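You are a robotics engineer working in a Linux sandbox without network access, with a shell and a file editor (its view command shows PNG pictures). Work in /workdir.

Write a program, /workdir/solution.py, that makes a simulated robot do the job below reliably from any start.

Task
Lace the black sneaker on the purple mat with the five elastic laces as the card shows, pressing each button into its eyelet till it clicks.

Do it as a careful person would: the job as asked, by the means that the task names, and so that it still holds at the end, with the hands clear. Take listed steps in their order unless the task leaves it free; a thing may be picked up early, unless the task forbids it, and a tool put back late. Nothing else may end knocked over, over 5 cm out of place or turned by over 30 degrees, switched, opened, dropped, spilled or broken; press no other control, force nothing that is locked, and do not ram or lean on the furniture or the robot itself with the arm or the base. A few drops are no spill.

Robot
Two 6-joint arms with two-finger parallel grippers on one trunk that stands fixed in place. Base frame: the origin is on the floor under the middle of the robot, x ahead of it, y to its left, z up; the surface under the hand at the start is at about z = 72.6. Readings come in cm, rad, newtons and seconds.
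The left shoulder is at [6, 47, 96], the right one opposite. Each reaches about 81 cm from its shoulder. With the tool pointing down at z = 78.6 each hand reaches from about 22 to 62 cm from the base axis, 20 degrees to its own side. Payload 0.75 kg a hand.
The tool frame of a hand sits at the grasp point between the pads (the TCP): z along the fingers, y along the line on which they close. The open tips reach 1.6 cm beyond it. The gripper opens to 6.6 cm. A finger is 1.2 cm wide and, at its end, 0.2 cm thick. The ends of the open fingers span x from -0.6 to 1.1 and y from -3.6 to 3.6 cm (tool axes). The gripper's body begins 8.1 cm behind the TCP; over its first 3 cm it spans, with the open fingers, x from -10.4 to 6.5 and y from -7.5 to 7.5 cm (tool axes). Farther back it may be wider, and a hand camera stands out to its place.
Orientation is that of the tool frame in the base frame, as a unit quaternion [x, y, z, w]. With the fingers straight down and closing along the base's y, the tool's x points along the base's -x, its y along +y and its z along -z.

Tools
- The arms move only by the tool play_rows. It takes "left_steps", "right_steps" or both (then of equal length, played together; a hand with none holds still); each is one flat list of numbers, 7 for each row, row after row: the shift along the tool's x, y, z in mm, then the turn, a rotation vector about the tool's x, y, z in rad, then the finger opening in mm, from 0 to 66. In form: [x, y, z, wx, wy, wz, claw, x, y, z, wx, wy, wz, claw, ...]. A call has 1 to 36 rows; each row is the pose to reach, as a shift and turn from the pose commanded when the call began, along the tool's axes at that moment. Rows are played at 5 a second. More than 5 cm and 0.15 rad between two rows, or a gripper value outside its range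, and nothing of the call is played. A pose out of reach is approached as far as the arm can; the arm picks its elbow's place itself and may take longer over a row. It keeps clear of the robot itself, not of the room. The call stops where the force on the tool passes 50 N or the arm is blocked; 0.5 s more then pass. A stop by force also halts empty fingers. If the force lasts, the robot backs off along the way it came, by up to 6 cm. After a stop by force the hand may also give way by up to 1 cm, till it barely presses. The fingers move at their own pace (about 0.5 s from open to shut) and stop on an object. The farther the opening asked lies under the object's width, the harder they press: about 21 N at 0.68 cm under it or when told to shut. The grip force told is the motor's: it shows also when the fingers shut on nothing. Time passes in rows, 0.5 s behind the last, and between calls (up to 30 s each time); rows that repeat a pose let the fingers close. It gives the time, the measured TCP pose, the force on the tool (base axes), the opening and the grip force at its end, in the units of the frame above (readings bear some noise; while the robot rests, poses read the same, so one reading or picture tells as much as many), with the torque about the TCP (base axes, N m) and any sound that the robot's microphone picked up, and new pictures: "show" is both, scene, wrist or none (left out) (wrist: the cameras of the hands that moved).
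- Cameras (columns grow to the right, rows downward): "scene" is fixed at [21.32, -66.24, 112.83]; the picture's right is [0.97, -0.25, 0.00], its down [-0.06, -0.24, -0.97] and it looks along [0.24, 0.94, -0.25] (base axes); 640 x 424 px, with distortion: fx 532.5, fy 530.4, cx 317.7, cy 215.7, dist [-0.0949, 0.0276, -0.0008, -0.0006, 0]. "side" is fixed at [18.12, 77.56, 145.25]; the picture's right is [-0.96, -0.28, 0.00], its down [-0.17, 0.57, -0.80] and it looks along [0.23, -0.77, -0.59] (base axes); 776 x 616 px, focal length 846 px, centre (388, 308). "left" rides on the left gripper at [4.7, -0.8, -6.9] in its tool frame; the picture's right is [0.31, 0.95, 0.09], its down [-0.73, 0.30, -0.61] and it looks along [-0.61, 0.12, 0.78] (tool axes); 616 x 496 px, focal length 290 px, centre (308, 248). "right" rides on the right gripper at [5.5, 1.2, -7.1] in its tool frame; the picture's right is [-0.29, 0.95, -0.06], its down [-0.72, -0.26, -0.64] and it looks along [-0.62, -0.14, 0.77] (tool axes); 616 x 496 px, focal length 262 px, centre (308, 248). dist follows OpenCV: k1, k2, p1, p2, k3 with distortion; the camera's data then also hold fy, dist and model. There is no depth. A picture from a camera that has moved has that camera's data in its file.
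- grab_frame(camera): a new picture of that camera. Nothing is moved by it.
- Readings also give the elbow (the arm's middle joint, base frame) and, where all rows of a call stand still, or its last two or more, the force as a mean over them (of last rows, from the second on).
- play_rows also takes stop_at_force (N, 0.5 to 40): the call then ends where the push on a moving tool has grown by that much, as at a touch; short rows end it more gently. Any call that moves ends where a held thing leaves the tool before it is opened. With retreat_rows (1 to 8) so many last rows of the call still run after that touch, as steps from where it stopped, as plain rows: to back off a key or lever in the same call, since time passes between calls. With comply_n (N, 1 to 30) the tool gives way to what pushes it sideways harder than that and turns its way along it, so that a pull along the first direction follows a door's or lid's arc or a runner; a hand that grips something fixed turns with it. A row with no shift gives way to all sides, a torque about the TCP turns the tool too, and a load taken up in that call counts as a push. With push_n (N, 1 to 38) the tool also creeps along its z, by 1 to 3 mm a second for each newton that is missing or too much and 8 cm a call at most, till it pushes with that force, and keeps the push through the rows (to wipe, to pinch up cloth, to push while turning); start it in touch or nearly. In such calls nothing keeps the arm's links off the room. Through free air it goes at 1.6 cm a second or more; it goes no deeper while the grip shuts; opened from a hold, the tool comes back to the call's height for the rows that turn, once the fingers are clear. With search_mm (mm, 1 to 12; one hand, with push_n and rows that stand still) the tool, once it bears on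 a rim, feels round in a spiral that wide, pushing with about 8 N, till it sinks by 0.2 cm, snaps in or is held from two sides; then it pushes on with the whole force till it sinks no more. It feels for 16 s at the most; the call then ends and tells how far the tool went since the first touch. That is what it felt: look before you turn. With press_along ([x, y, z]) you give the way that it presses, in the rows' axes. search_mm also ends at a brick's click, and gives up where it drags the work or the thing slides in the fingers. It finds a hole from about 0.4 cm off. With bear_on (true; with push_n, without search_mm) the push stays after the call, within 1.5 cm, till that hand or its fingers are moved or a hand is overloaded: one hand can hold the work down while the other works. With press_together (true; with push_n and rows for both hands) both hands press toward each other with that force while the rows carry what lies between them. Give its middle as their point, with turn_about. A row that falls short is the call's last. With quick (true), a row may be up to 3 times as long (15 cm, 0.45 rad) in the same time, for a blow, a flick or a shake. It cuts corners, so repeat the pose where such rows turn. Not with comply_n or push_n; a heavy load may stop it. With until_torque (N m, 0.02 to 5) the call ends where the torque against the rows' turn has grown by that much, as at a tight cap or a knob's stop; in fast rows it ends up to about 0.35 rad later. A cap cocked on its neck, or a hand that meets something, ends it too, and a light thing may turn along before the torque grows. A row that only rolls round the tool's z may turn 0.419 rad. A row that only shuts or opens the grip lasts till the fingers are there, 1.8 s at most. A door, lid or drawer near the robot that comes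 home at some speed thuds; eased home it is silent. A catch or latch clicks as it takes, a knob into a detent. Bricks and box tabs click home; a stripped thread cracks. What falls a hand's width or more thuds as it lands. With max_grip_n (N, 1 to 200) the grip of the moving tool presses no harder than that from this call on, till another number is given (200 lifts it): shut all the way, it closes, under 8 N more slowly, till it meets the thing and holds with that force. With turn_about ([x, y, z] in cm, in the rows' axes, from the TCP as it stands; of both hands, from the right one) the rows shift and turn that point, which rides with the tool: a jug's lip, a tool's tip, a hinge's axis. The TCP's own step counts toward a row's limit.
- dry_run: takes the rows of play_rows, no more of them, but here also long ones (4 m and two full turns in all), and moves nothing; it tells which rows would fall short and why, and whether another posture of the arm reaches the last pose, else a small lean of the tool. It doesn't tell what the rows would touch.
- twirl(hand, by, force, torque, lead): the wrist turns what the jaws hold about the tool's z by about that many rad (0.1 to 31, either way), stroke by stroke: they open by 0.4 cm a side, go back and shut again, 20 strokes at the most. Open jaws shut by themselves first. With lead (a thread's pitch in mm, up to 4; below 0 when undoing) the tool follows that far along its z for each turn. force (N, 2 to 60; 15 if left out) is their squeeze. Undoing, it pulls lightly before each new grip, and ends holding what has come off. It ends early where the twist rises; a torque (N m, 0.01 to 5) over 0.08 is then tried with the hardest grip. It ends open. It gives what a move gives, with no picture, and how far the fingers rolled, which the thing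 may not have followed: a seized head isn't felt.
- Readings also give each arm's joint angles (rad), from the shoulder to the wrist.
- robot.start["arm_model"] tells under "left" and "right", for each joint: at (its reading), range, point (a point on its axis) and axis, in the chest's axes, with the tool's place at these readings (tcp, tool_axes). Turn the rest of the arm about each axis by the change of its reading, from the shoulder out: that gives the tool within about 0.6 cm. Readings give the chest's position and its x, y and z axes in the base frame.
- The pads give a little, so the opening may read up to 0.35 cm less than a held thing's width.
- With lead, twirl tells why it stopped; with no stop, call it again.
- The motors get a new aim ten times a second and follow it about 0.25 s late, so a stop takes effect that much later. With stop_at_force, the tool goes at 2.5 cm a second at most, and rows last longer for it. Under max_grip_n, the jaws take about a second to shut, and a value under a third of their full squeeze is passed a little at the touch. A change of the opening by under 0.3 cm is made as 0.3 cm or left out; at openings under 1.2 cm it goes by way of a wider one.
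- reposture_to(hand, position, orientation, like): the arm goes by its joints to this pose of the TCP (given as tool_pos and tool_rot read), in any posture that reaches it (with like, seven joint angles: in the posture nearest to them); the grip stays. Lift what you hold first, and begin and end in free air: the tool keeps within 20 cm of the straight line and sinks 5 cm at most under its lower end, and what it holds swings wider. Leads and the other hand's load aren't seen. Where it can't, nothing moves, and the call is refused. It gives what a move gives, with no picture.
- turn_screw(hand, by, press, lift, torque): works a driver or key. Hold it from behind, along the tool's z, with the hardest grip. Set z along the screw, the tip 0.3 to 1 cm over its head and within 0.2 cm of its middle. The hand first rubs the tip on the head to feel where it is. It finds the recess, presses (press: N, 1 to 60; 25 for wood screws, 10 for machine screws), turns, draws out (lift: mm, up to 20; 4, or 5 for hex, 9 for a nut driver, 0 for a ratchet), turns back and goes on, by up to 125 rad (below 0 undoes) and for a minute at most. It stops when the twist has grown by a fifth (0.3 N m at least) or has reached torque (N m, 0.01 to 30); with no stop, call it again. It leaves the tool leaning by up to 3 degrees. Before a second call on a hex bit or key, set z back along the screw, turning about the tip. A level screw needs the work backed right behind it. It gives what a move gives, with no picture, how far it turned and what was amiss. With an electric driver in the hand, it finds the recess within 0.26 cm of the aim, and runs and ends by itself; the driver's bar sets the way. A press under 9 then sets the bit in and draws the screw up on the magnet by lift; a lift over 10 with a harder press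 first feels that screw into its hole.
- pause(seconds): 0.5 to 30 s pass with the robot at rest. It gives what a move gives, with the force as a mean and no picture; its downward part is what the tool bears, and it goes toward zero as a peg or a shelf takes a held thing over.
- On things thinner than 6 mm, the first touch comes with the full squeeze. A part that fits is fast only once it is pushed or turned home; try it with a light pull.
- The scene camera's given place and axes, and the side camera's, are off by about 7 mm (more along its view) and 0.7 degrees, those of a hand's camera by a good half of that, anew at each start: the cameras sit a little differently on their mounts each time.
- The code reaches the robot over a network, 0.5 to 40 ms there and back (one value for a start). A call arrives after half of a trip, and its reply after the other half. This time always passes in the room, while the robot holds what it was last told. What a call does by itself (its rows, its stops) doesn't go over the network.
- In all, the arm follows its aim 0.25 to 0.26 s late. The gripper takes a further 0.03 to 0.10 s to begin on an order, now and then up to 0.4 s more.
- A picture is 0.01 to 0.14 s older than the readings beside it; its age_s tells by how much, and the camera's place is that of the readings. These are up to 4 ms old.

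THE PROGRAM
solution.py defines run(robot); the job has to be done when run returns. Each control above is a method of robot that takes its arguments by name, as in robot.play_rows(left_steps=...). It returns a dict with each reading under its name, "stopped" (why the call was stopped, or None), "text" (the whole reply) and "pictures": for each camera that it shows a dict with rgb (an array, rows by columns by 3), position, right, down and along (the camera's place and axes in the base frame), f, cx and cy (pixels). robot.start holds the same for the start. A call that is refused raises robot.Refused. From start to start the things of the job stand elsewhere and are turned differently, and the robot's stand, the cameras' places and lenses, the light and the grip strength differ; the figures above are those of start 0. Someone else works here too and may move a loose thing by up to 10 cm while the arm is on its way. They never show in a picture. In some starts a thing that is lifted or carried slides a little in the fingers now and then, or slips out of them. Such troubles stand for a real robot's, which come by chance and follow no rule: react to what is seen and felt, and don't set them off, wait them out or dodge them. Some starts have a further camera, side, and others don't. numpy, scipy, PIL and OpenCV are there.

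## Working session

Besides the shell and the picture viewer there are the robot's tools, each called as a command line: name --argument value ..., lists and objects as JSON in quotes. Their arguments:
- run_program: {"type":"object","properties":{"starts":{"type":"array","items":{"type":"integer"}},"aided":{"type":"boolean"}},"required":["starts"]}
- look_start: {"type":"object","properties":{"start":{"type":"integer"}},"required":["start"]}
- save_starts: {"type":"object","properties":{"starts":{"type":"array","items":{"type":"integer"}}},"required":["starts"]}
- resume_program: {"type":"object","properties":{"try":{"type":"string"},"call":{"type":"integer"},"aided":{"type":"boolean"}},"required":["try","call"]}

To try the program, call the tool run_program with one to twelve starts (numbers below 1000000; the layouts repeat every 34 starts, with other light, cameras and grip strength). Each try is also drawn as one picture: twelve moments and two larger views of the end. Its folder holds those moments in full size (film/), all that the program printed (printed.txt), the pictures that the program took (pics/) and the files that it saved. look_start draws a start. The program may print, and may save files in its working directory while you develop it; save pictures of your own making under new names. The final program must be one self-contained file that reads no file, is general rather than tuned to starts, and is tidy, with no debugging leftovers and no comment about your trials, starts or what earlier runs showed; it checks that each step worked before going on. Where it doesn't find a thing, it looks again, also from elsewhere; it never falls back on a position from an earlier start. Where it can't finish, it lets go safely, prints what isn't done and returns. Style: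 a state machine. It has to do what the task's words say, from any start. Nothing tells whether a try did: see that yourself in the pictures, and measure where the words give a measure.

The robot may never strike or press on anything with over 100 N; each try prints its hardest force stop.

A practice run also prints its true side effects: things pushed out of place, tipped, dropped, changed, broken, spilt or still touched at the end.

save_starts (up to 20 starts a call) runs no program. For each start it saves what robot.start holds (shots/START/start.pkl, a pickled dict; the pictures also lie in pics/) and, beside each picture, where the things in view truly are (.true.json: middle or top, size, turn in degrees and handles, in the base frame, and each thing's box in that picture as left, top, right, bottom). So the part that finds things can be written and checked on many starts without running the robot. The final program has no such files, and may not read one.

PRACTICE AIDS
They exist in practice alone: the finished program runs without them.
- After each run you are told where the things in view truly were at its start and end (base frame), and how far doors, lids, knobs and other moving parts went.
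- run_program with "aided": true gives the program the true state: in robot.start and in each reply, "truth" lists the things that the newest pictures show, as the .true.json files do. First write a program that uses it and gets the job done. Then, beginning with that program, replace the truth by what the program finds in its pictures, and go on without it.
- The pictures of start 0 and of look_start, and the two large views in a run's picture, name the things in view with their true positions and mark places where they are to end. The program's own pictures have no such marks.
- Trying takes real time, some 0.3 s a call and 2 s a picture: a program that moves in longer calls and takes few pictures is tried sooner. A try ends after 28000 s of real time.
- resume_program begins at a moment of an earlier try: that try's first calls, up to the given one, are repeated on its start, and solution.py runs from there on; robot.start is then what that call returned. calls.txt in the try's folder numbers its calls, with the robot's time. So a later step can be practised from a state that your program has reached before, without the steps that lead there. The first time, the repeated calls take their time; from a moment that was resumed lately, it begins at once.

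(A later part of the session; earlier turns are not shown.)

View /workdir/view/ov_right_0.png

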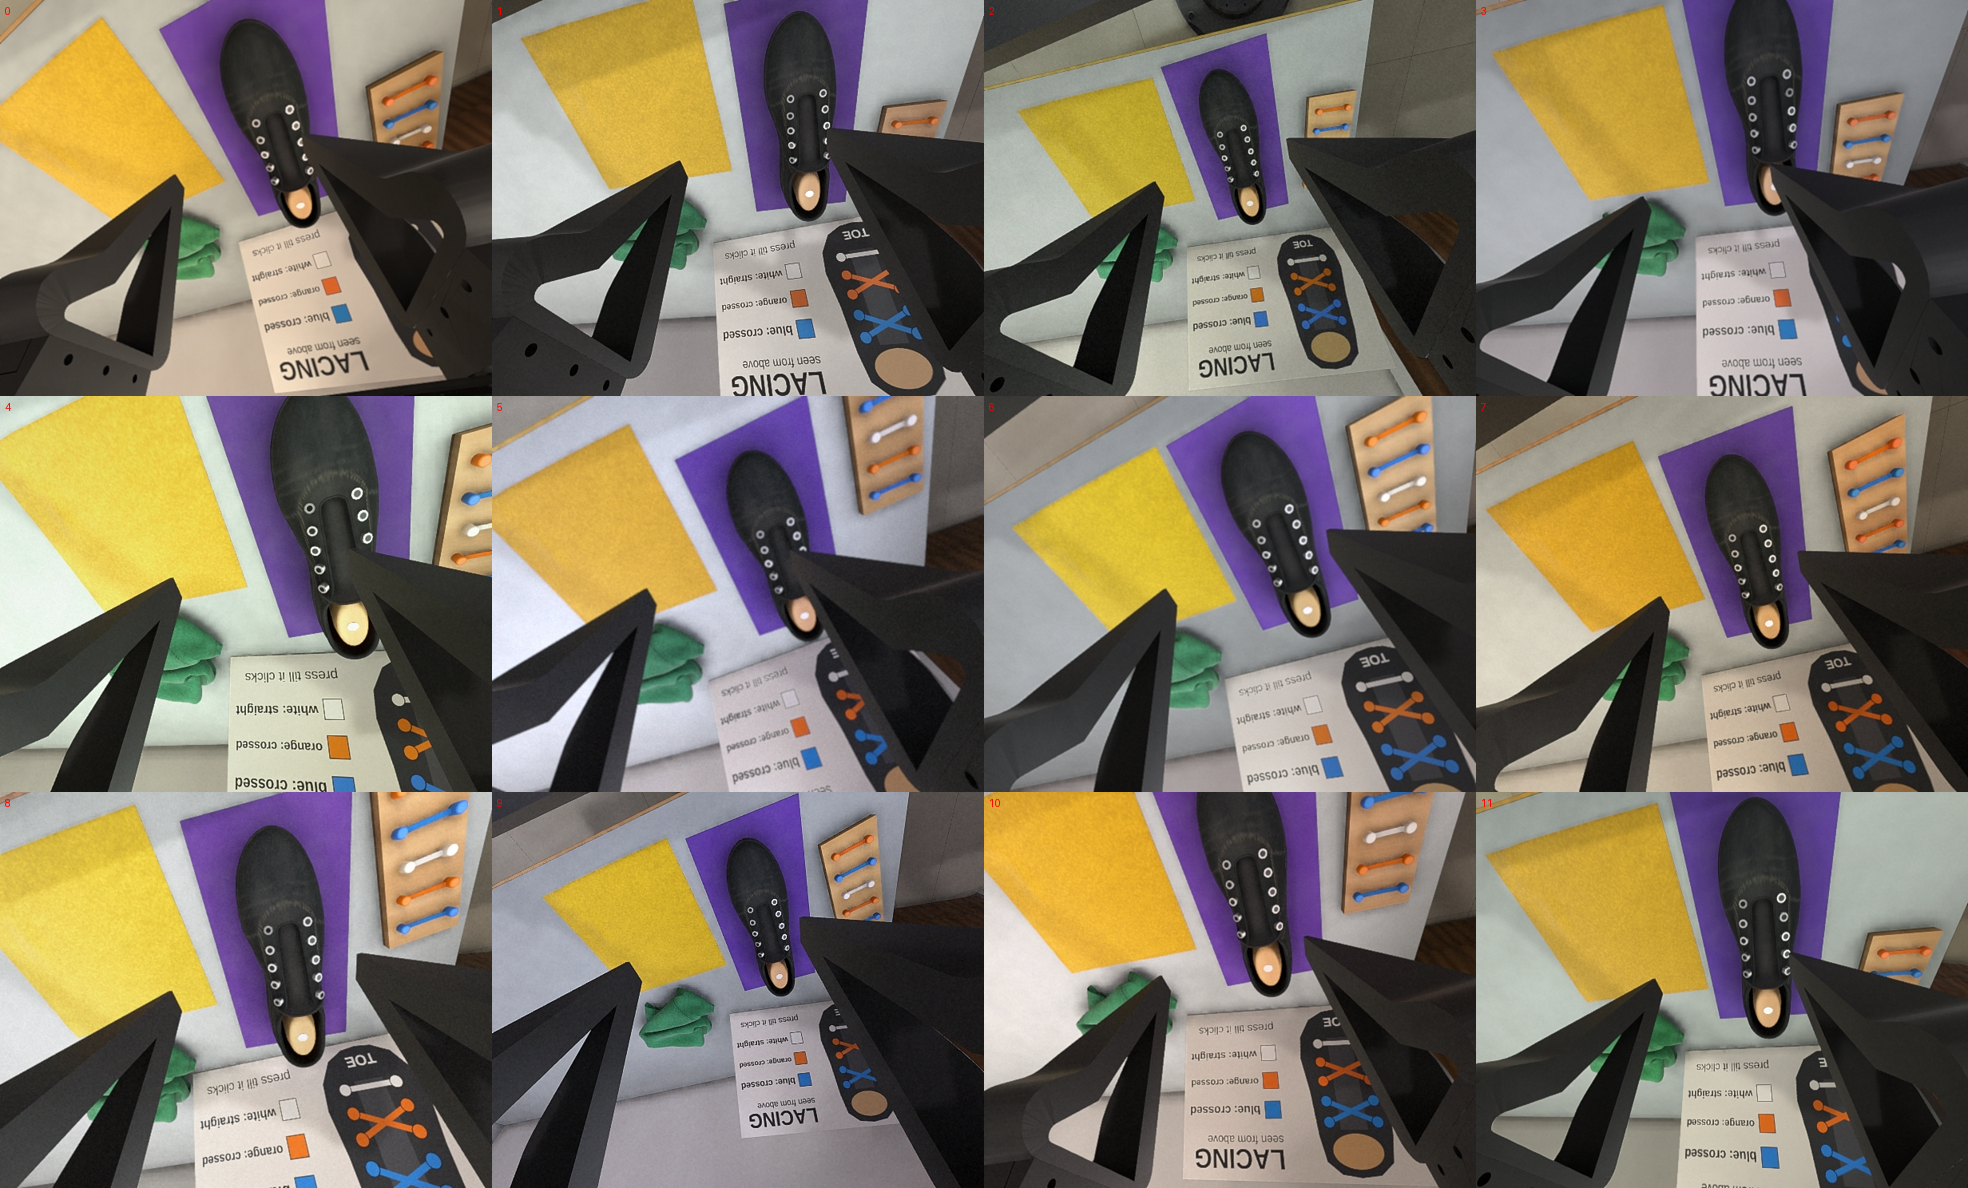

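View /workdir/view/ov_scene_0.png

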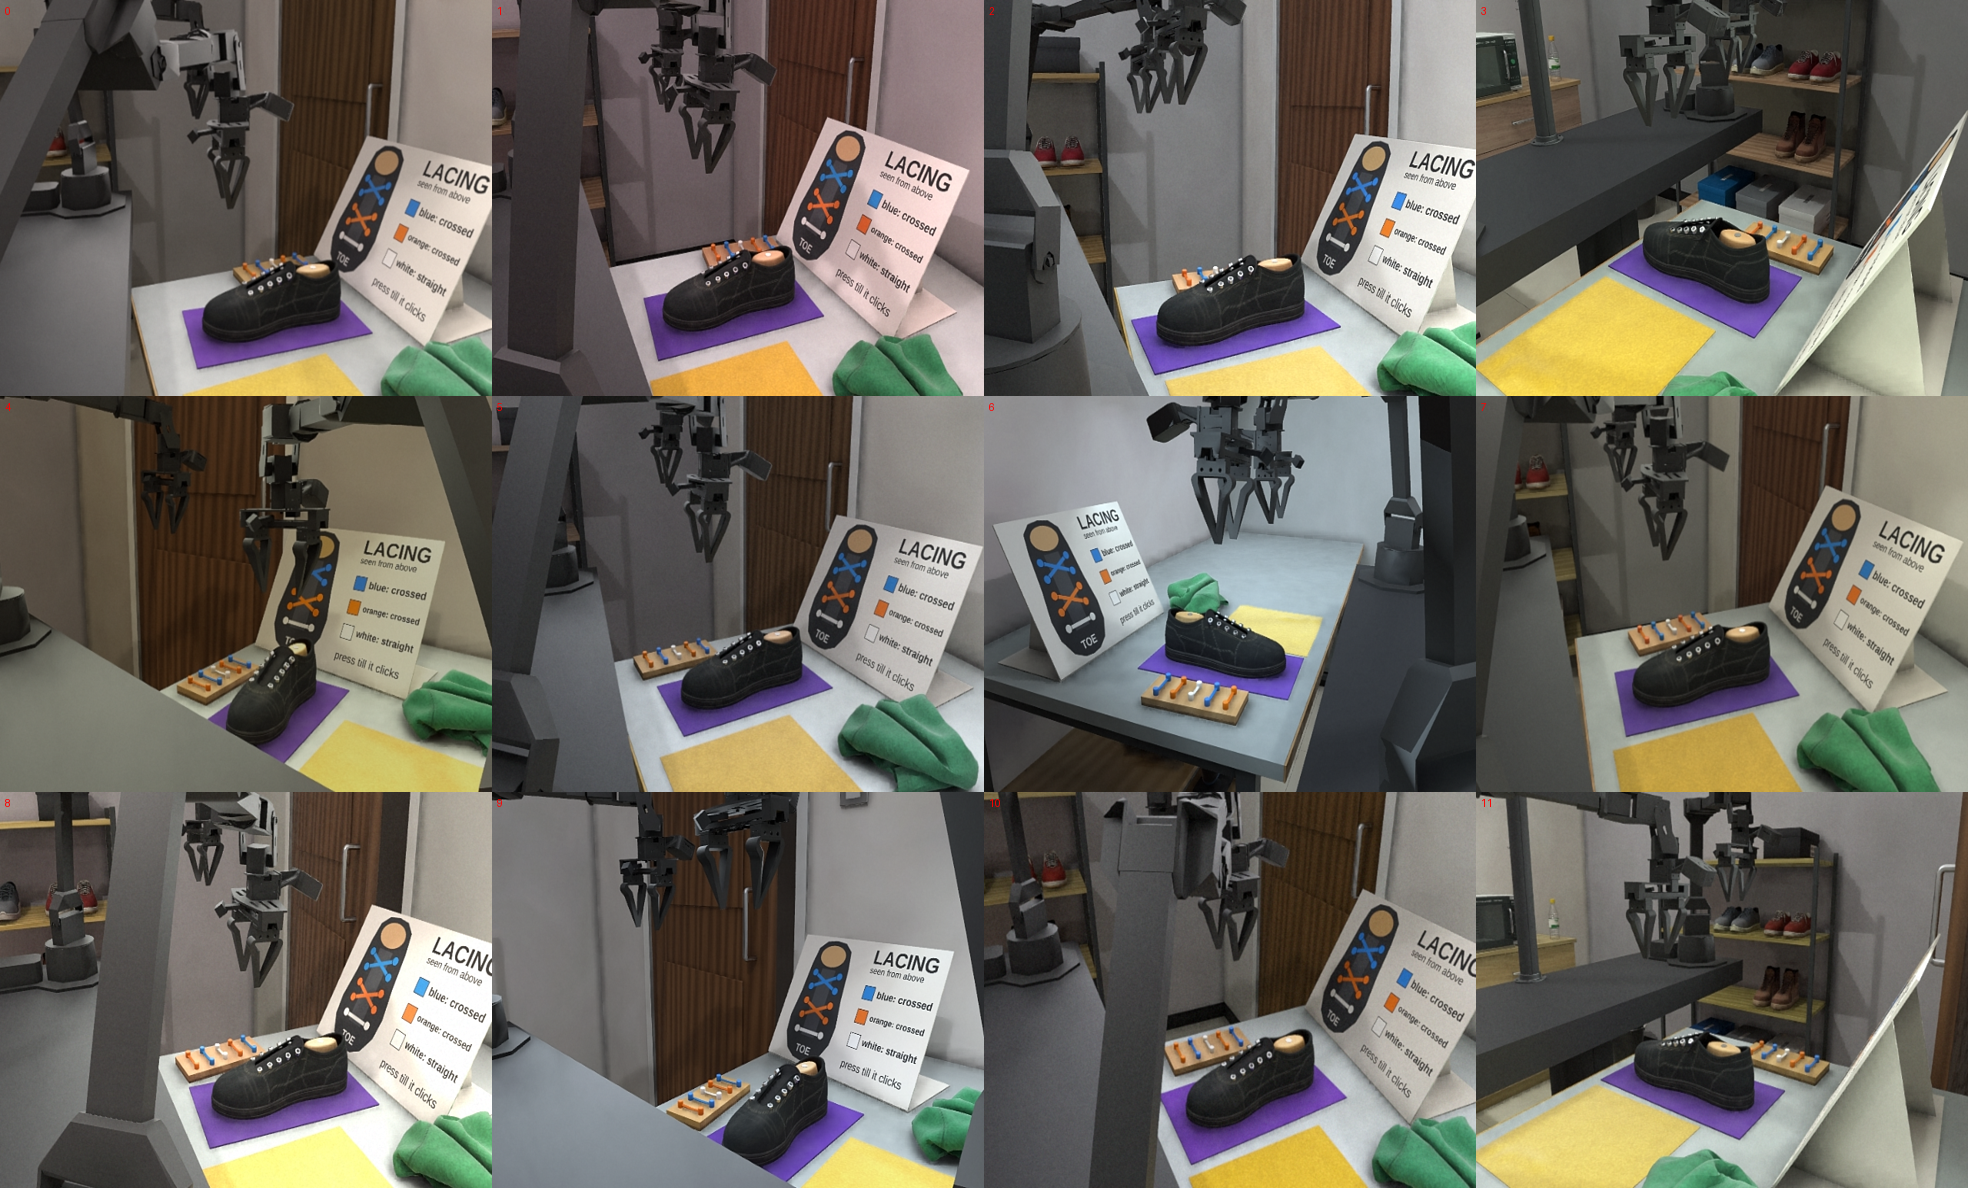

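```bash
cd /workdir; python3 - <<'E'
import pickle
from PIL import Image, ImageDraw
ims=[]
for s in range(12,34):
    st=pickle.load(open(f'shots/{s}/start.pkl','rb'))
    im=Image.fromarray(st['pictures']['right']['rgb']).resize((308,248)); ImageDraw.Draw(im).text((5,5),str(s),fill=(255,0,0)); ims.append(im)
M=Image.new('RGB',(308*6,248*4))
for i,im in enumerate(ims): M.paste(im,(i%6*308,i//6*248))
M.save('view/a.png')
import numpy as np
from scipy.spatial.transform import Rotation as R
for s in range(34):
    st=pickle.load(open(f'shots/{s}/start.pkl','rb'))
    o=[]
    for h in ('left','right'):
        p=st['pictures'][h]; Rt=R.from_quat(st[h+'_tool_rot']).as_matrix()
        o.append(f"{h} pos {(Rt.T@(p['position']-st[h+'_tool_pos'])).round(1)} al {(Rt.T@p['along']).round(2)} rt {(Rt.T@p['right']).round(2)} f {p['f']} {p['rgb'].shape[:2]} {p.get('dist','')}")
    print(s,*o)
E
```

```text
0 left pos [ 4.7 -0.7 -6.9] al [-0.61  0.12  0.78] rt [0.3  0.95 0.09] f 289.8 (496, 616)  right pos [ 5.5  1.2 -7.2] al [-0.62 -0.14  0.77] rt [-0.29  0.95 -0.06] f 261.5 (496, 616) 
1 left pos [ 5.7 -1.1 -7.2] al [-0.51  0.2   0.84] rt [ 0.24  0.97 -0.08] f 263.1 (496, 616)  right pos [ 4.7  1.  -7. ] al [-0.58 -0.18  0.79] rt [-0.24  0.97  0.04] f 278.2 (496, 616) 
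2 left pos [ 5.5 -0.9 -6.7] al [-0.59  0.2   0.78] rt [ 0.31  0.95 -0.01] f 286.9 (496, 616)  right pos [ 4.9  2.  -7.1] al [-0.55 -0.15  0.82] rt [-0.3   0.95 -0.03] f 261.7 (496, 616) 
3 left pos [ 5.3 -1.7 -7. ] al [-0.56  0.13  0.82] rt [ 0.2   0.98 -0.02] f 266.6 (496, 616)  right pos [ 5.4  2.  -7.1] al [-0.52 -0.13  0.85] rt [-0.26  0.97 -0.01] f 255.9 (496, 616) 
4 left pos [ 5.4 -1.3 -7.1] al [-0.52  0.1   0.85] rt [0.24 0.97 0.04] f 263.6 (496, 616)  right pos [ 5.1  1.6 -6.9] al [-0.55 -0.16  0.82] rt [-0.21  0.98  0.05] f 301.8 (496, 616) 
5 left pos [ 4.8 -1.2 -6.8] al [-0.59  0.11  0.8 ] rt [0.31 0.95 0.1 ] f 245.8 (496, 616)  right pos [ 4.9  1.7 -7. ] al [-0.54 -0.1   0.83] rt [-0.26  0.96 -0.05] f 280.8 (496, 616) 
6 left pos [ 5.5 -2.  -7.1] al [-0.62  0.2   0.76] rt [0.35 0.94 0.04] f 309.4 (496, 616)  right pos [ 5.4  0.9 -7.2] al [-0.54 -0.21  0.82] rt [-0.37  0.93 -0.01] f 308.2 (496, 616) 
7 left pos [ 5.1 -1.8 -7. ] al [-0.56  0.11  0.82] rt [0.24 0.97 0.03] f 281.9 (496, 616)  right pos [ 5.3  0.9 -7.2] al [-0.5  -0.15  0.85] rt [-0.32  0.95 -0.02] f 256.2 (496, 616) 
8 left pos [ 4.7 -1.  -6.8] al [-0.54  0.14  0.83] rt [0.28 0.96 0.02] f 284.9 (496, 616)  right pos [ 4.9  0.9 -6.8] al [-0.51 -0.15  0.84] rt [-0.24  0.97  0.03] f 271.8 (496, 616) 
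9 left pos [ 5.9 -1.2 -7.3] al [-0.52  0.16  0.84] rt [ 0.29  0.96 -0.01] f 247.0 (496, 616)  right pos [ 4.4  1.5 -6.7] al [-0.61 -0.1   0.78] rt [-0.24  0.97 -0.06] f 269.7 (496, 616) 
10 left pos [ 5.  -0.7 -6.9] al [-0.53  0.08  0.84] rt [0.17 0.99 0.01] f 251.4 (496, 616)  right pos [ 5.5  1.2 -7.2] al [-0.61 -0.17  0.77] rt [-0.29  0.96 -0.02] f 302.6 (496, 616) 
11 left pos [ 5.5 -1.7 -7.1] al [-0.52  0.17  0.84] rt [ 0.26  0.97 -0.04] f 280.2 (496, 616)  right pos [ 5.4  2.  -7.2] al [-0.55 -0.2   0.81] rt [-0.25  0.97  0.07] f 258.2 (496, 616) 
12 left pos [ 5.4 -1.2 -6.7] al [-0.64  0.13  0.76] rt [0.28 0.96 0.07] f 276.3 (496, 616)  right pos [ 4.6  1.3 -7.2] al [-0.6  -0.11  0.79] rt [-0.3   0.95 -0.1 ] f 298.3 (496, 616) 
13 left pos [ 5.1 -0.8 -7.1] al [-0.52  0.13  0.84] rt [ 0.23  0.97 -0.01] f 251.3 (496, 616)  right pos [ 4.9  1.7 -7. ] al [-0.62 -0.09  0.78] rt [-0.22  0.97 -0.06] f 247.3 (496, 616) 
14 left pos [ 5.8 -0.8 -7.2] al [-0.58  0.22  0.78] rt [ 0.33  0.94 -0.03] f 308.2 (496, 616)  right pos [ 4.6  1.2 -6.7] al [-0.58 -0.13  0.8 ] rt [-0.21  0.98  0.01] f 264.7 (496, 616) 
15 left pos [ 5.4 -1.6 -6.9] al [-0.6   0.09  0.79] rt [0.26 0.96 0.09] f 268.8 (496, 616)  right pos [ 5.2  1.  -7.1] al [-0.57 -0.1   0.81] rt [-0.19  0.98 -0.01] f 290.4 (496, 616) 
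16 left pos [ 5.4 -0.9 -6.9] al [-0.59  0.09  0.8 ] rt [0.19 0.98 0.03] f 280.6 (496, 616)  right pos [ 5.4  2.  -7.1] al [-0.59 -0.1   0.8 ] rt [-0.29  0.95 -0.09] f 289.3 (496, 616) 
17 left pos [ 5.1 -0.8 -6.8] al [-0.6   0.13  0.79] rt [ 0.19  0.98 -0.02] f 279.4 (496, 616)  right pos [ 5.5  1.2 -6.9] al [-0.52 -0.18  0.84] rt [-0.28  0.96  0.03] f 251.0 (496, 616) 
18 left pos [ 5.5 -1.7 -7.2] al [-0.63  0.14  0.76] rt [ 0.21  0.98 -0.01] f 252.9 (496, 616)  right pos [ 4.4  1.5 -6.9] al [-0.57 -0.22  0.79] rt [-0.23  0.97  0.1 ] f 296.2 (496, 616) 
19 left pos [ 4.5 -1.3 -6.6] al [-0.55  0.13  0.82] rt [0.33 0.94 0.07] f 262.7 (496, 616)  right pos [ 4.9  0.8 -6.7] al [-0.59 -0.12  0.8 ] rt [-0.2   0.98  0.  ] f 250.8 (496, 616) 
20 left pos [ 5.6 -1.4 -7.1] al [-0.61  0.19  0.77] rt [ 0.27  0.96 -0.02] f 296.3 (496, 616)  right pos [ 4.8  1.1 -6.8] al [-0.54 -0.12  0.83] rt [-0.18  0.98  0.03] f 305.9 (496, 616) 
21 left pos [ 5.1 -1.5 -7.1] al [-0.54  0.07  0.84] rt [0.16 0.99 0.02] f 280.0 (496, 616)  right pos [ 5.5  1.1 -7.2] al [-0.62 -0.17  0.77] rt [-0.33  0.94 -0.06] f 281.6 (496, 616) 
22 left pos [ 4.6 -1.3 -6.6] al [-0.6   0.21  0.78] rt [ 0.28  0.96 -0.04] f 269.3 (496, 616)  right pos [ 4.7  1.4 -7.2] al [-0.61 -0.18  0.77] rt [-0.29  0.96 -0.01] f 275.3 (496, 616) 
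23 left pos [ 5.2 -1.9 -6.8] al [-0.63  0.2   0.75] rt [ 0.29  0.96 -0.01] f 252.3 (496, 616)  right pos [ 5.2  1.4 -7.3] al [-0.52 -0.17  0.83] rt [-0.26  0.97  0.04] f 298.7 (496, 616) 
24 left pos [ 4.6 -1.7 -6.7] al [-0.57  0.11  0.81] rt [0.28 0.96 0.07] f 246.0 (496, 616)  right pos [ 4.9  0.8 -6.7] al [-0.58 -0.19  0.79] rt [-0.2   0.98  0.09] f 245.7 (496, 616) 
25 left pos [ 4.7 -1.1 -7. ] al [-0.62  0.1   0.78] rt [ 0.15  0.99 -0.01] f 296.1 (496, 616)  right pos [ 5.1  1.1 -7.1] al [-0.5  -0.21  0.84] rt [-0.22  0.97  0.11] f 247.6 (496, 616) 
26 left pos [ 5.9 -0.9 -7.2] al [-0.57  0.16  0.81] rt [ 0.26  0.96 -0.01] f 269.3 (496, 616)  right pos [ 4.6  1.9 -6.9] al [-0.6  -0.15  0.79] rt [-0.21  0.98  0.03] f 299.4 (496, 616) 
27 left pos [ 5.3 -0.9 -6.8] al [-0.62  0.14  0.78] rt [0.27 0.96 0.04] f 272.3 (496, 616)  right pos [ 4.7  1.7 -7.1] al [-0.59 -0.22  0.77] rt [-0.26  0.96  0.08] f 280.1 (496, 616) 
28 left pos [ 5.3 -1.3 -7.2] al [-0.6   0.16  0.78] rt [0.32 0.95 0.05] f 265.7 (496, 616)  right pos [ 5.4  1.8 -7.2] al [-0.55 -0.14  0.82] rt [-0.19  0.98  0.04] f 247.8 (496, 616) 
29 left pos [ 5.4 -1.5 -7.2] al [-0.6   0.21  0.78] rt [ 0.28  0.96 -0.04] f 303.8 (496, 616)  right pos [ 4.6  1.2 -6.8] al [-0.52 -0.18  0.84] rt [-0.2   0.98  0.09] f 259.7 (496, 616) 
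30 left pos [ 5.  -0.7 -7. ] al [-0.62  0.2   0.76] rt [ 0.27  0.96 -0.04] f 282.1 (496, 616)  right pos [ 5.1  1.2 -7.3] al [-0.53 -0.15  0.83] rt [-0.32  0.95 -0.03] f 288.3 (496, 616) 
31 left pos [ 5.  -0.8 -7.2] al [-0.55  0.17  0.82] rt [ 0.25  0.97 -0.04] f 271.3 (496, 616)  right pos [ 5.3  1.  -7.2] al [-0.58 -0.14  0.81] rt [-0.29  0.95 -0.05] f 271.8 (496, 616) 
32 left pos [ 4.8 -1.8 -6.8] al [-0.5   0.14  0.85] rt [0.34 0.94 0.04] f 294.0 (496, 616)  right pos [ 4.9  1.8 -7.3] al [-0.58 -0.16  0.8 ] rt [-0.32  0.95 -0.04] f 284.4 (496, 616) 
33 left pos [ 5.  -0.6 -7.2] al [-0.62  0.23  0.75] rt [ 0.25  0.96 -0.09] f 271.7 (496, 616)  right pos [ 5.5  2.1 -7.3] al [-0.51 -0.19  0.84] rt [-0.25  0.97  0.06] f 257.9 (496, 616) 
```

View /workdir/view/a.png

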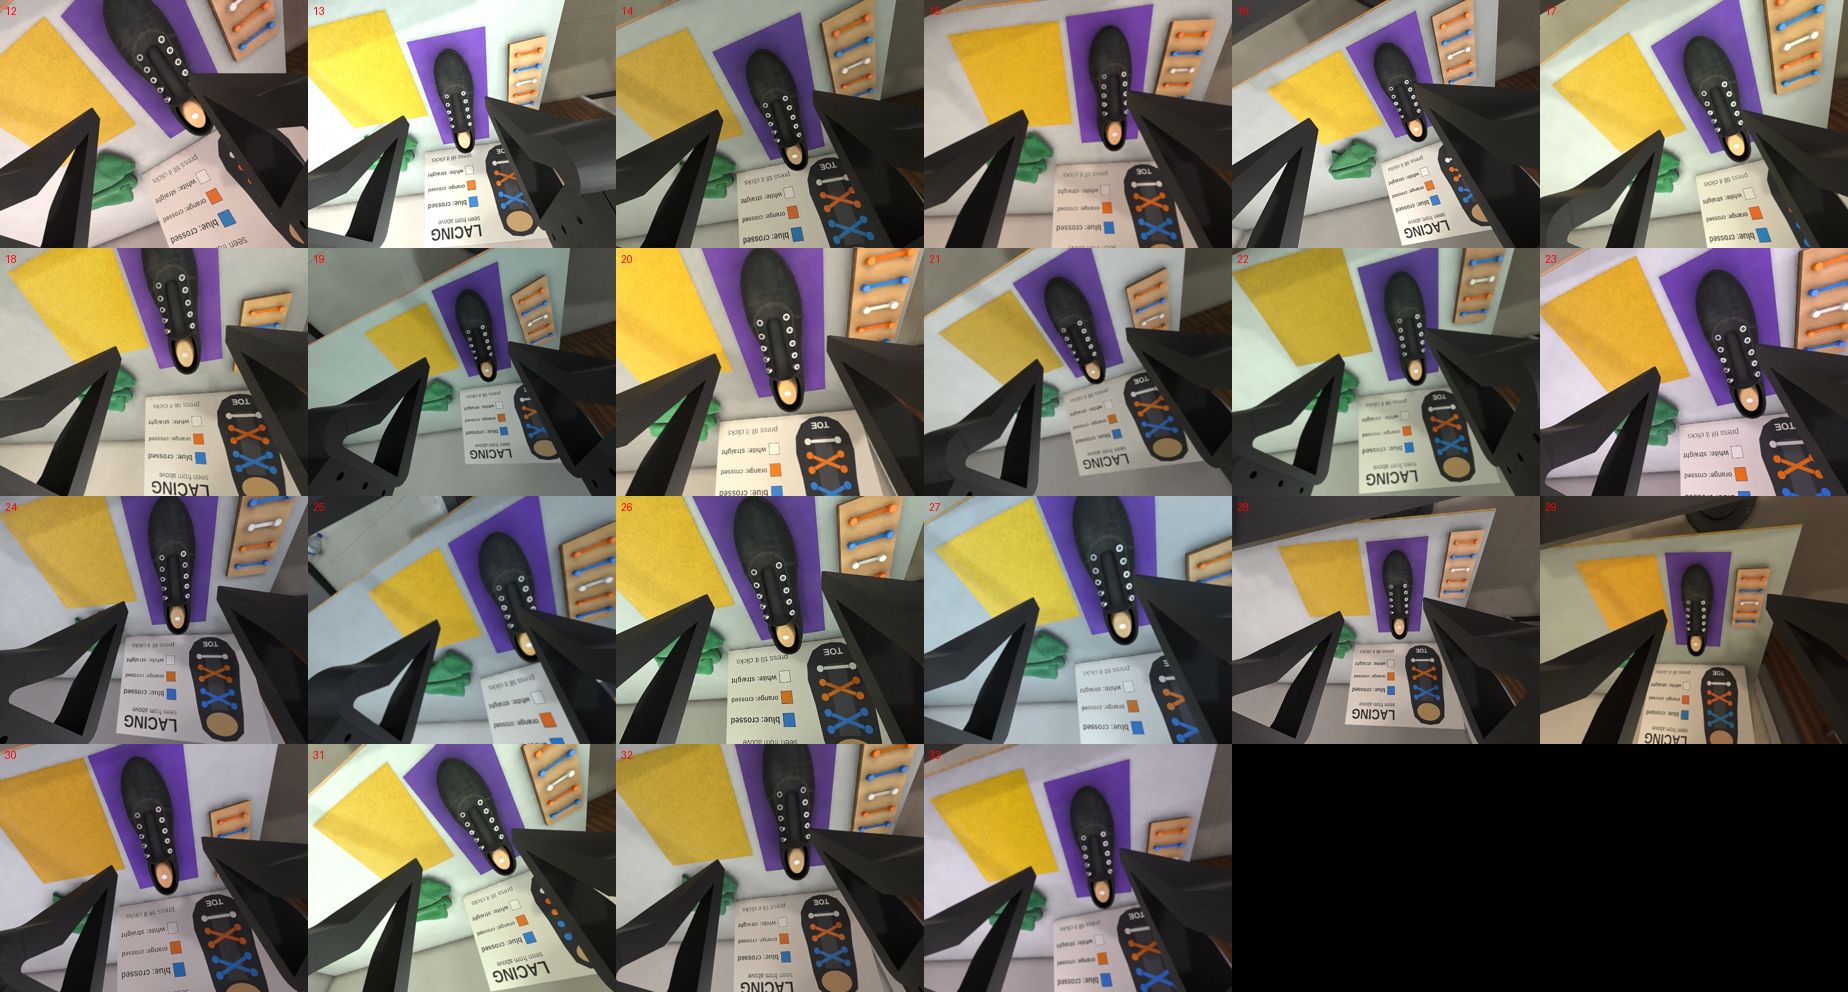

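```bash
cd /workdir; cat > tools/base.py <<'E'
import pickle, time
import numpy as np
from scipy.spatial.transform import Rotation as Rot

DOWN = np.array([[-1., 0, 0], [0, 1, 0], [0, 0, -1]])
def rz(d): return Rot.from_euler('z', d, degrees=True).as_matrix()
def ry(d): return Rot.from_euler('y', d, degrees=True).as_matrix()
def rx(d): return Rot.from_euler('x', d, degrees=True).as_matrix()

class Ex:
    def __init__(s, robot):
        s.r = robot; s.last = robot.start; s.log = []
        s.cmd = {h: s.pose(h) for h in ('left', 'right')}
        s.gap = {h: min(66, 10*s.last[h+'_finger_gap']) for h in ('left', 'right')}
        s.keep('start', robot.start)
    def keep(s, tag, rep):
        s.last = {**s.last, **rep}
        s.log.append((tag, rep, {h: (p.copy(), R.copy()) for h, (p, R) in s.cmd.items()}))
    def save(s):
        pickle.dump(s.log, open('log.pkl', 'wb'))
    def pose(s, h):
        return np.array(s.last[h+'_tool_pos'], float), Rot.from_quat(s.last[h+'_tool_rot']).as_matrix()
    def rows(s, h, p, R, gap, n):
        p0, R0 = s.cmd[h]
        d = R0.T @ (p-p0)*10; w = Rot.from_matrix(R0.T@R).as_rotvec()
        return [[*(d*k/n), *(w*k/n), gap] for k in range(1, n+1)]
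    def need(s, h, p, R, step):
        p0, R0 = s.cmd[h]
        return int(max(1, np.ceil(np.linalg.norm(p-p0)/step), np.ceil(Rot.from_matrix(R0.T@R).magnitude()/0.12)))
    def go(s, tag='', step=2.5, hold=1, show='none', **kw):
        tg = {h: kw.pop(h) for h in ('left', 'right') if h in kw}
        full = {}
        for h, t in tg.items():
            p = np.array(t[0], float) if t[0] is not None else s.cmd[h][0]
            R = t[1] if len(t) > 1 and t[1] is not None else s.cmd[h][1]
            g = t[2] if len(t) > 2 else s.gap[h]
            full[h] = (p, R, g)
        n = min(36-hold, max(s.need(h, p, R, step) for h, (p, R, g) in full.items()))
        args = {}
        for h, (p, R, g) in full.items():
            rows = s.rows(h, p, R, g, n); rows += [rows[-1]]*hold
            args[h+'_steps'] = [float(x) for r in rows for x in r]
        rep = s.r.play_rows(show=show, **args, **kw)
        for h, (p, R, g) in full.items(): s.cmd[h] = (p, R); s.gap[h] = g
        s.keep(tag, rep)
        for h in full:
            p, R = s.pose(h)
            print(f"[{len(s.log)-1}] {tag} t={rep['time_s']} {h} pos {p} err {(p-s.cmd[h][0]).round(2)} rerr {np.degrees(Rot.from_matrix(R@s.cmd[h][1].T).as_rotvec()).round(1)} F {rep[h+'_contact_force']} gap {rep[h+'_finger_gap']} g {rep[h+'_grip_force']} stop {rep['stopped']}")
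        return rep
    def things(s, name, rep=None):
        t = (rep or s.last)['truth']
        if isinstance(t, dict): t = t['things']
        return [x for x in t if name in x['name']]
E
cat > tools/e1.py <<'E'
def run(robot):
    e = Ex(robot)
    print(robot.start['truth'])
    print([a for a in dir(robot) if not a.startswith('_')])
    shoe = np.array(e.things('sneaker')[0]['centre'])
    b = np.array([t['centre'] for t in e.things('button')]); bc = b.mean(0)
    try:
        r = e.go('a', left=(bc+[-3,0,14], DOWN, 30), right=(shoe+[0,-18,22], DOWN, 30), show='both')
        print(r['text']); print(r.keys()); print(r['truth'])
        e.go('b', left=(bc+[-2,0,7], DOWN, 30), show='wrist')
        e.go('c', left=(bc+[-2,0,4.5], DOWN, 30), show='wrist')
        e.go('d', left=(bc+[-2,0,4.5], rz(-60)@DOWN, 30), show='both')
        e.go('e', left=(bc+[-4,0,4.5], ry(-25)@DOWN, 66), show='wrist')
        e.go('e', left=(bc+[-2,0,10], DOWN, 0), show='wrist')
        e.go('f', left=(bc+[-10,15,22], DOWN, 66))
        e.go('g', right=(shoe+[0,0,16], DOWN, 66), show='both')
        e.go('h', right=(shoe+[2,0,10], DOWN, 66), show='wrist')
        e.go('i', right=(shoe+[2,0,7.5], DOWN, 66), show='wrist')
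        e.go('j', right=(shoe+[5,0,8], DOWN, 66), show='wrist')
        e.go('k', right=(shoe+[2,-3,9], rx(25)@DOWN, 66), show='wrist')
        e.go('l', right=(shoe+[2,3,9], rx(-25)@DOWN, 66), show='wrist')
        e.go('m', right=(shoe+[2,0,8], rz(60)@DOWN, 66), show='wrist')
        e.go('n', right=(shoe+[2,-2,7.5], rz(90)@DOWN, 66), show='both')
        e.go('o', right=(shoe+[2,0,9], ry(20)@DOWN, 66), show='wrist')
        e.go('p', right=(shoe+[0,0,16], DOWN, 66), show='wrist')
    finally:
        e.save()
E
cat tools/base.py tools/e1.py > solution.py
```

```text
(no output)
```

run_program --starts '[0]' --aided true

```text
start 0: the program ran to its end; ended at 32 s after 17 calls; force stops 0; side effects: none; picture: runs/003_start0/film.png
truly, at the start (base frame, cm): white elastic lace middle [51.5, 21.3, 74.7]; white lace button middle [51.2, 23.3, 74.5], turned -80.0 degrees; white lace button middle [51.9, 19.2, 74.5], turned -80.0 degrees; orange elastic lace middle [44.6, 20.1, 74.7]; orange lace button middle [44.2, 22.6, 74.5], turned -80.0 degrees; orange lace button middle [45.1, 17.6, 74.5], turned -80.0 degrees; orange elastic lace middle [55.0, 21.9, 74.7]; orange lace button middle [54.6, 24.4, 74.5], turned -80.0 degrees; orange lace button middle [55.4, 19.3, 74.5], turned -80.0 degrees; blue elastic lace middle [58.4, 22.4, 74.7]; blue lace button middle [58.0, 25.1, 74.5], turned -80.0 degrees; blue lace button middle [58.9, 19.8, 74.5], turned -80.0 degrees; blue elastic lace middle [48.1, 20.7, 74.7]; blue lace button middle [47.6, 23.4, 74.5], turned -80.0 degrees; blue lace button middle [48.5, 18.0, 74.5], turned -80.0 degrees; lasted sneaker middle [44.9, 2.5, 77.9], turned -178.0 degrees
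truly, at the end (base frame, cm): white elastic lace middle [51.5, 21.3, 74.7]; white lace button middle [51.2, 23.3, 74.5], turned -80.0 degrees; white lace button middle [51.9, 19.2, 74.5], turned -80.0 degrees; orange elastic lace middle [44.6, 20.1, 74.7]; orange lace button middle [44.2, 22.6, 74.5], turned -80.0 degrees; orange lace button middle [45.1, 17.6, 74.5], turned -80.0 degrees; orange elastic lace middle [55.0, 21.9, 74.7]; orange lace button middle [54.6, 24.4, 74.5], turned -80.0 degrees; orange lace button middle [55.4, 19.3, 74.5], turned -80.0 degrees; blue elastic lace middle [58.4, 22.4, 74.7]; blue lace button middle [58.0, 25.1, 74.5], turned -80.0 degrees; blue lace button middle [58.9, 19.8, 74.5], turned -80.0 degrees; blue elastic lace middle [48.1, 20.7, 74.7]; blue lace button middle [47.6, 23.4, 74.5], turned -80.0 degrees; blue lace button middle [48.5, 18.0, 74.5], turned -80.0 degrees; lasted sneaker middle [44.9, 2.5, 77.9], turned -178.0 degrees
, 23.4, 74.5], 'size': [1.1, 1.1, 1.9], 'yaw': -80.0, 'tilt': 0, 'foot_top_z': [73.5, 75.4]}, {'name': 'blue lace button', 'centre': [48.5, 18.0, 74.5], 'size': [1.1, 1.1, 1.9], 'yaw': -80.0, 'tilt': 0, 'foot_top_z': [73.5, 75.4]}, {'name': 'lace block', 'centre': [51.5, 21.3, 73.4], 'size': [8.4, 19.0, 1.6], 'yaw': -80.0, 'tilt': 0, 'foot_top_z': [72.6, 74.2]}]
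[2] b t=4.3 left pos [49.67 21.   82.06] err [ 0.13 -0.27  0.56] rerr [ 0.1 -0.3  0.1] F [-0.7, -1.0, 3.8] gap 3.0 g 0.1 stop None
[3] c t=5.2 left pos [49.9  21.   79.59] err [ 0.36 -0.27  0.59] rerr [ 0.  -0.5  0.1] F [1.9, -1.2, 3.7] gap 3.0 g 0.0 stop None
[4] d t=7.8 left pos [49.79 21.04 79.42] err [ 0.25 -0.23  0.42] rerr [ 0.1 -0.3  0.3] F [1.6, -1.6, 3.0] gap 3.0 g 0.1 stop None
[5] e t=10.5 left pos [47.29 21.66 77.69] err [-0.25  0.39 -1.31] rerr [1.2 1.1 0.3] F [8.8, -7.1, -5.6] gap 6.6 g 0.2 stop None
[6] e t=12.0 left pos [49.3  21.24 84.84] err [-0.24 -0.03  0.34] rerr [ 0.2 -0.5  0.2] F [-12.1, 7.7, 0.1] gap 0.0 g 16.5 stop None
[7] f t=14.6 left pos [41.8  36.1  95.85] err [ 0.26 -0.17 -0.65] rerr [0.2 1.  0.1] F [11.3, -3.8, 0.2] gap 6.57 g 0.0 stop None
[8] g t=16.1 right pos [44.88 -5.32 96.93] err [-0.02 -7.82  3.03] rerr [ 0.6 -0.1  0.1] F [-8.5, -9.0, -2.6] gap 6.6 g 0.0 stop None
[9] h t=17.4 right pos [46.87 -5.16 91.19] err [-0.03 -7.66  3.29] rerr [ 0.9 -0.5  0. ] F [3.0, 3.8, 4.2] gap 6.6 g 0.1 stop None
[10] i t=18.4 right pos [46.73 -5.3  87.52] err [-0.17 -7.8   2.12] rerr [0.  0.5 0. ] F [12.3, 12.1, 2.7] gap 6.6 g 0.0 stop None
[11] j t=19.3 right pos [48.22 -5.24 88.77] err [-1.68 -7.74  2.87] rerr [ 0.6 -0.1  0. ] F [-5.7, -5.8, 1.9] gap 6.6 g 0.0 stop None
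[12] k t=20.9 right pos [45.21 -8.43 87.94] err [-1.69 -7.93  1.04] rerr [-0.6  1.3  0. ] F [14.2, 11.8, -1.6] gap 6.6 g 0.0 stop None
[13] l t=22.6 right pos [45.34 -4.72 89.84] err [ -1.56 -10.22   2.94] rerr [20.2 -0.1  0.1] F [-6.2, -6.9, 0.4] gap 6.6 g 0.2 stop None
[14] m t=25.4 right pos [45.02 -7.24 85.88] err [-1.88 -9.74 -0.02] rerr [18.8  1.   0.1] F [14.3, 12.6, -3.1] gap 6.6 g 0.1 stop None
[15] n t=27.1 right pos [45.07 -8.78 84.88] err [-1.83 -9.28 -0.52] rerr [18.9  1.3 -0.1] F [13.3, 11.2, -2.9] gap 6.6 g 0.0 stop None
[16] o t=30.7 right pos [45.25 -7.53 88.83] err [ -1.65 -10.03   1.93] rerr [20.1 -0.1  0.4] F [-18.7, -13.4, -0.6] gap 6.6 g 0.0 stop None
[17] p t=32.0 right pos [ 43.3  -10.01  93.62] err [ -1.6  -12.51  -0.28] rerr [19.2  1.4  0.1] F [13.5, 11.6, 0.4] gap 6.6 g 0.1 stop None
```

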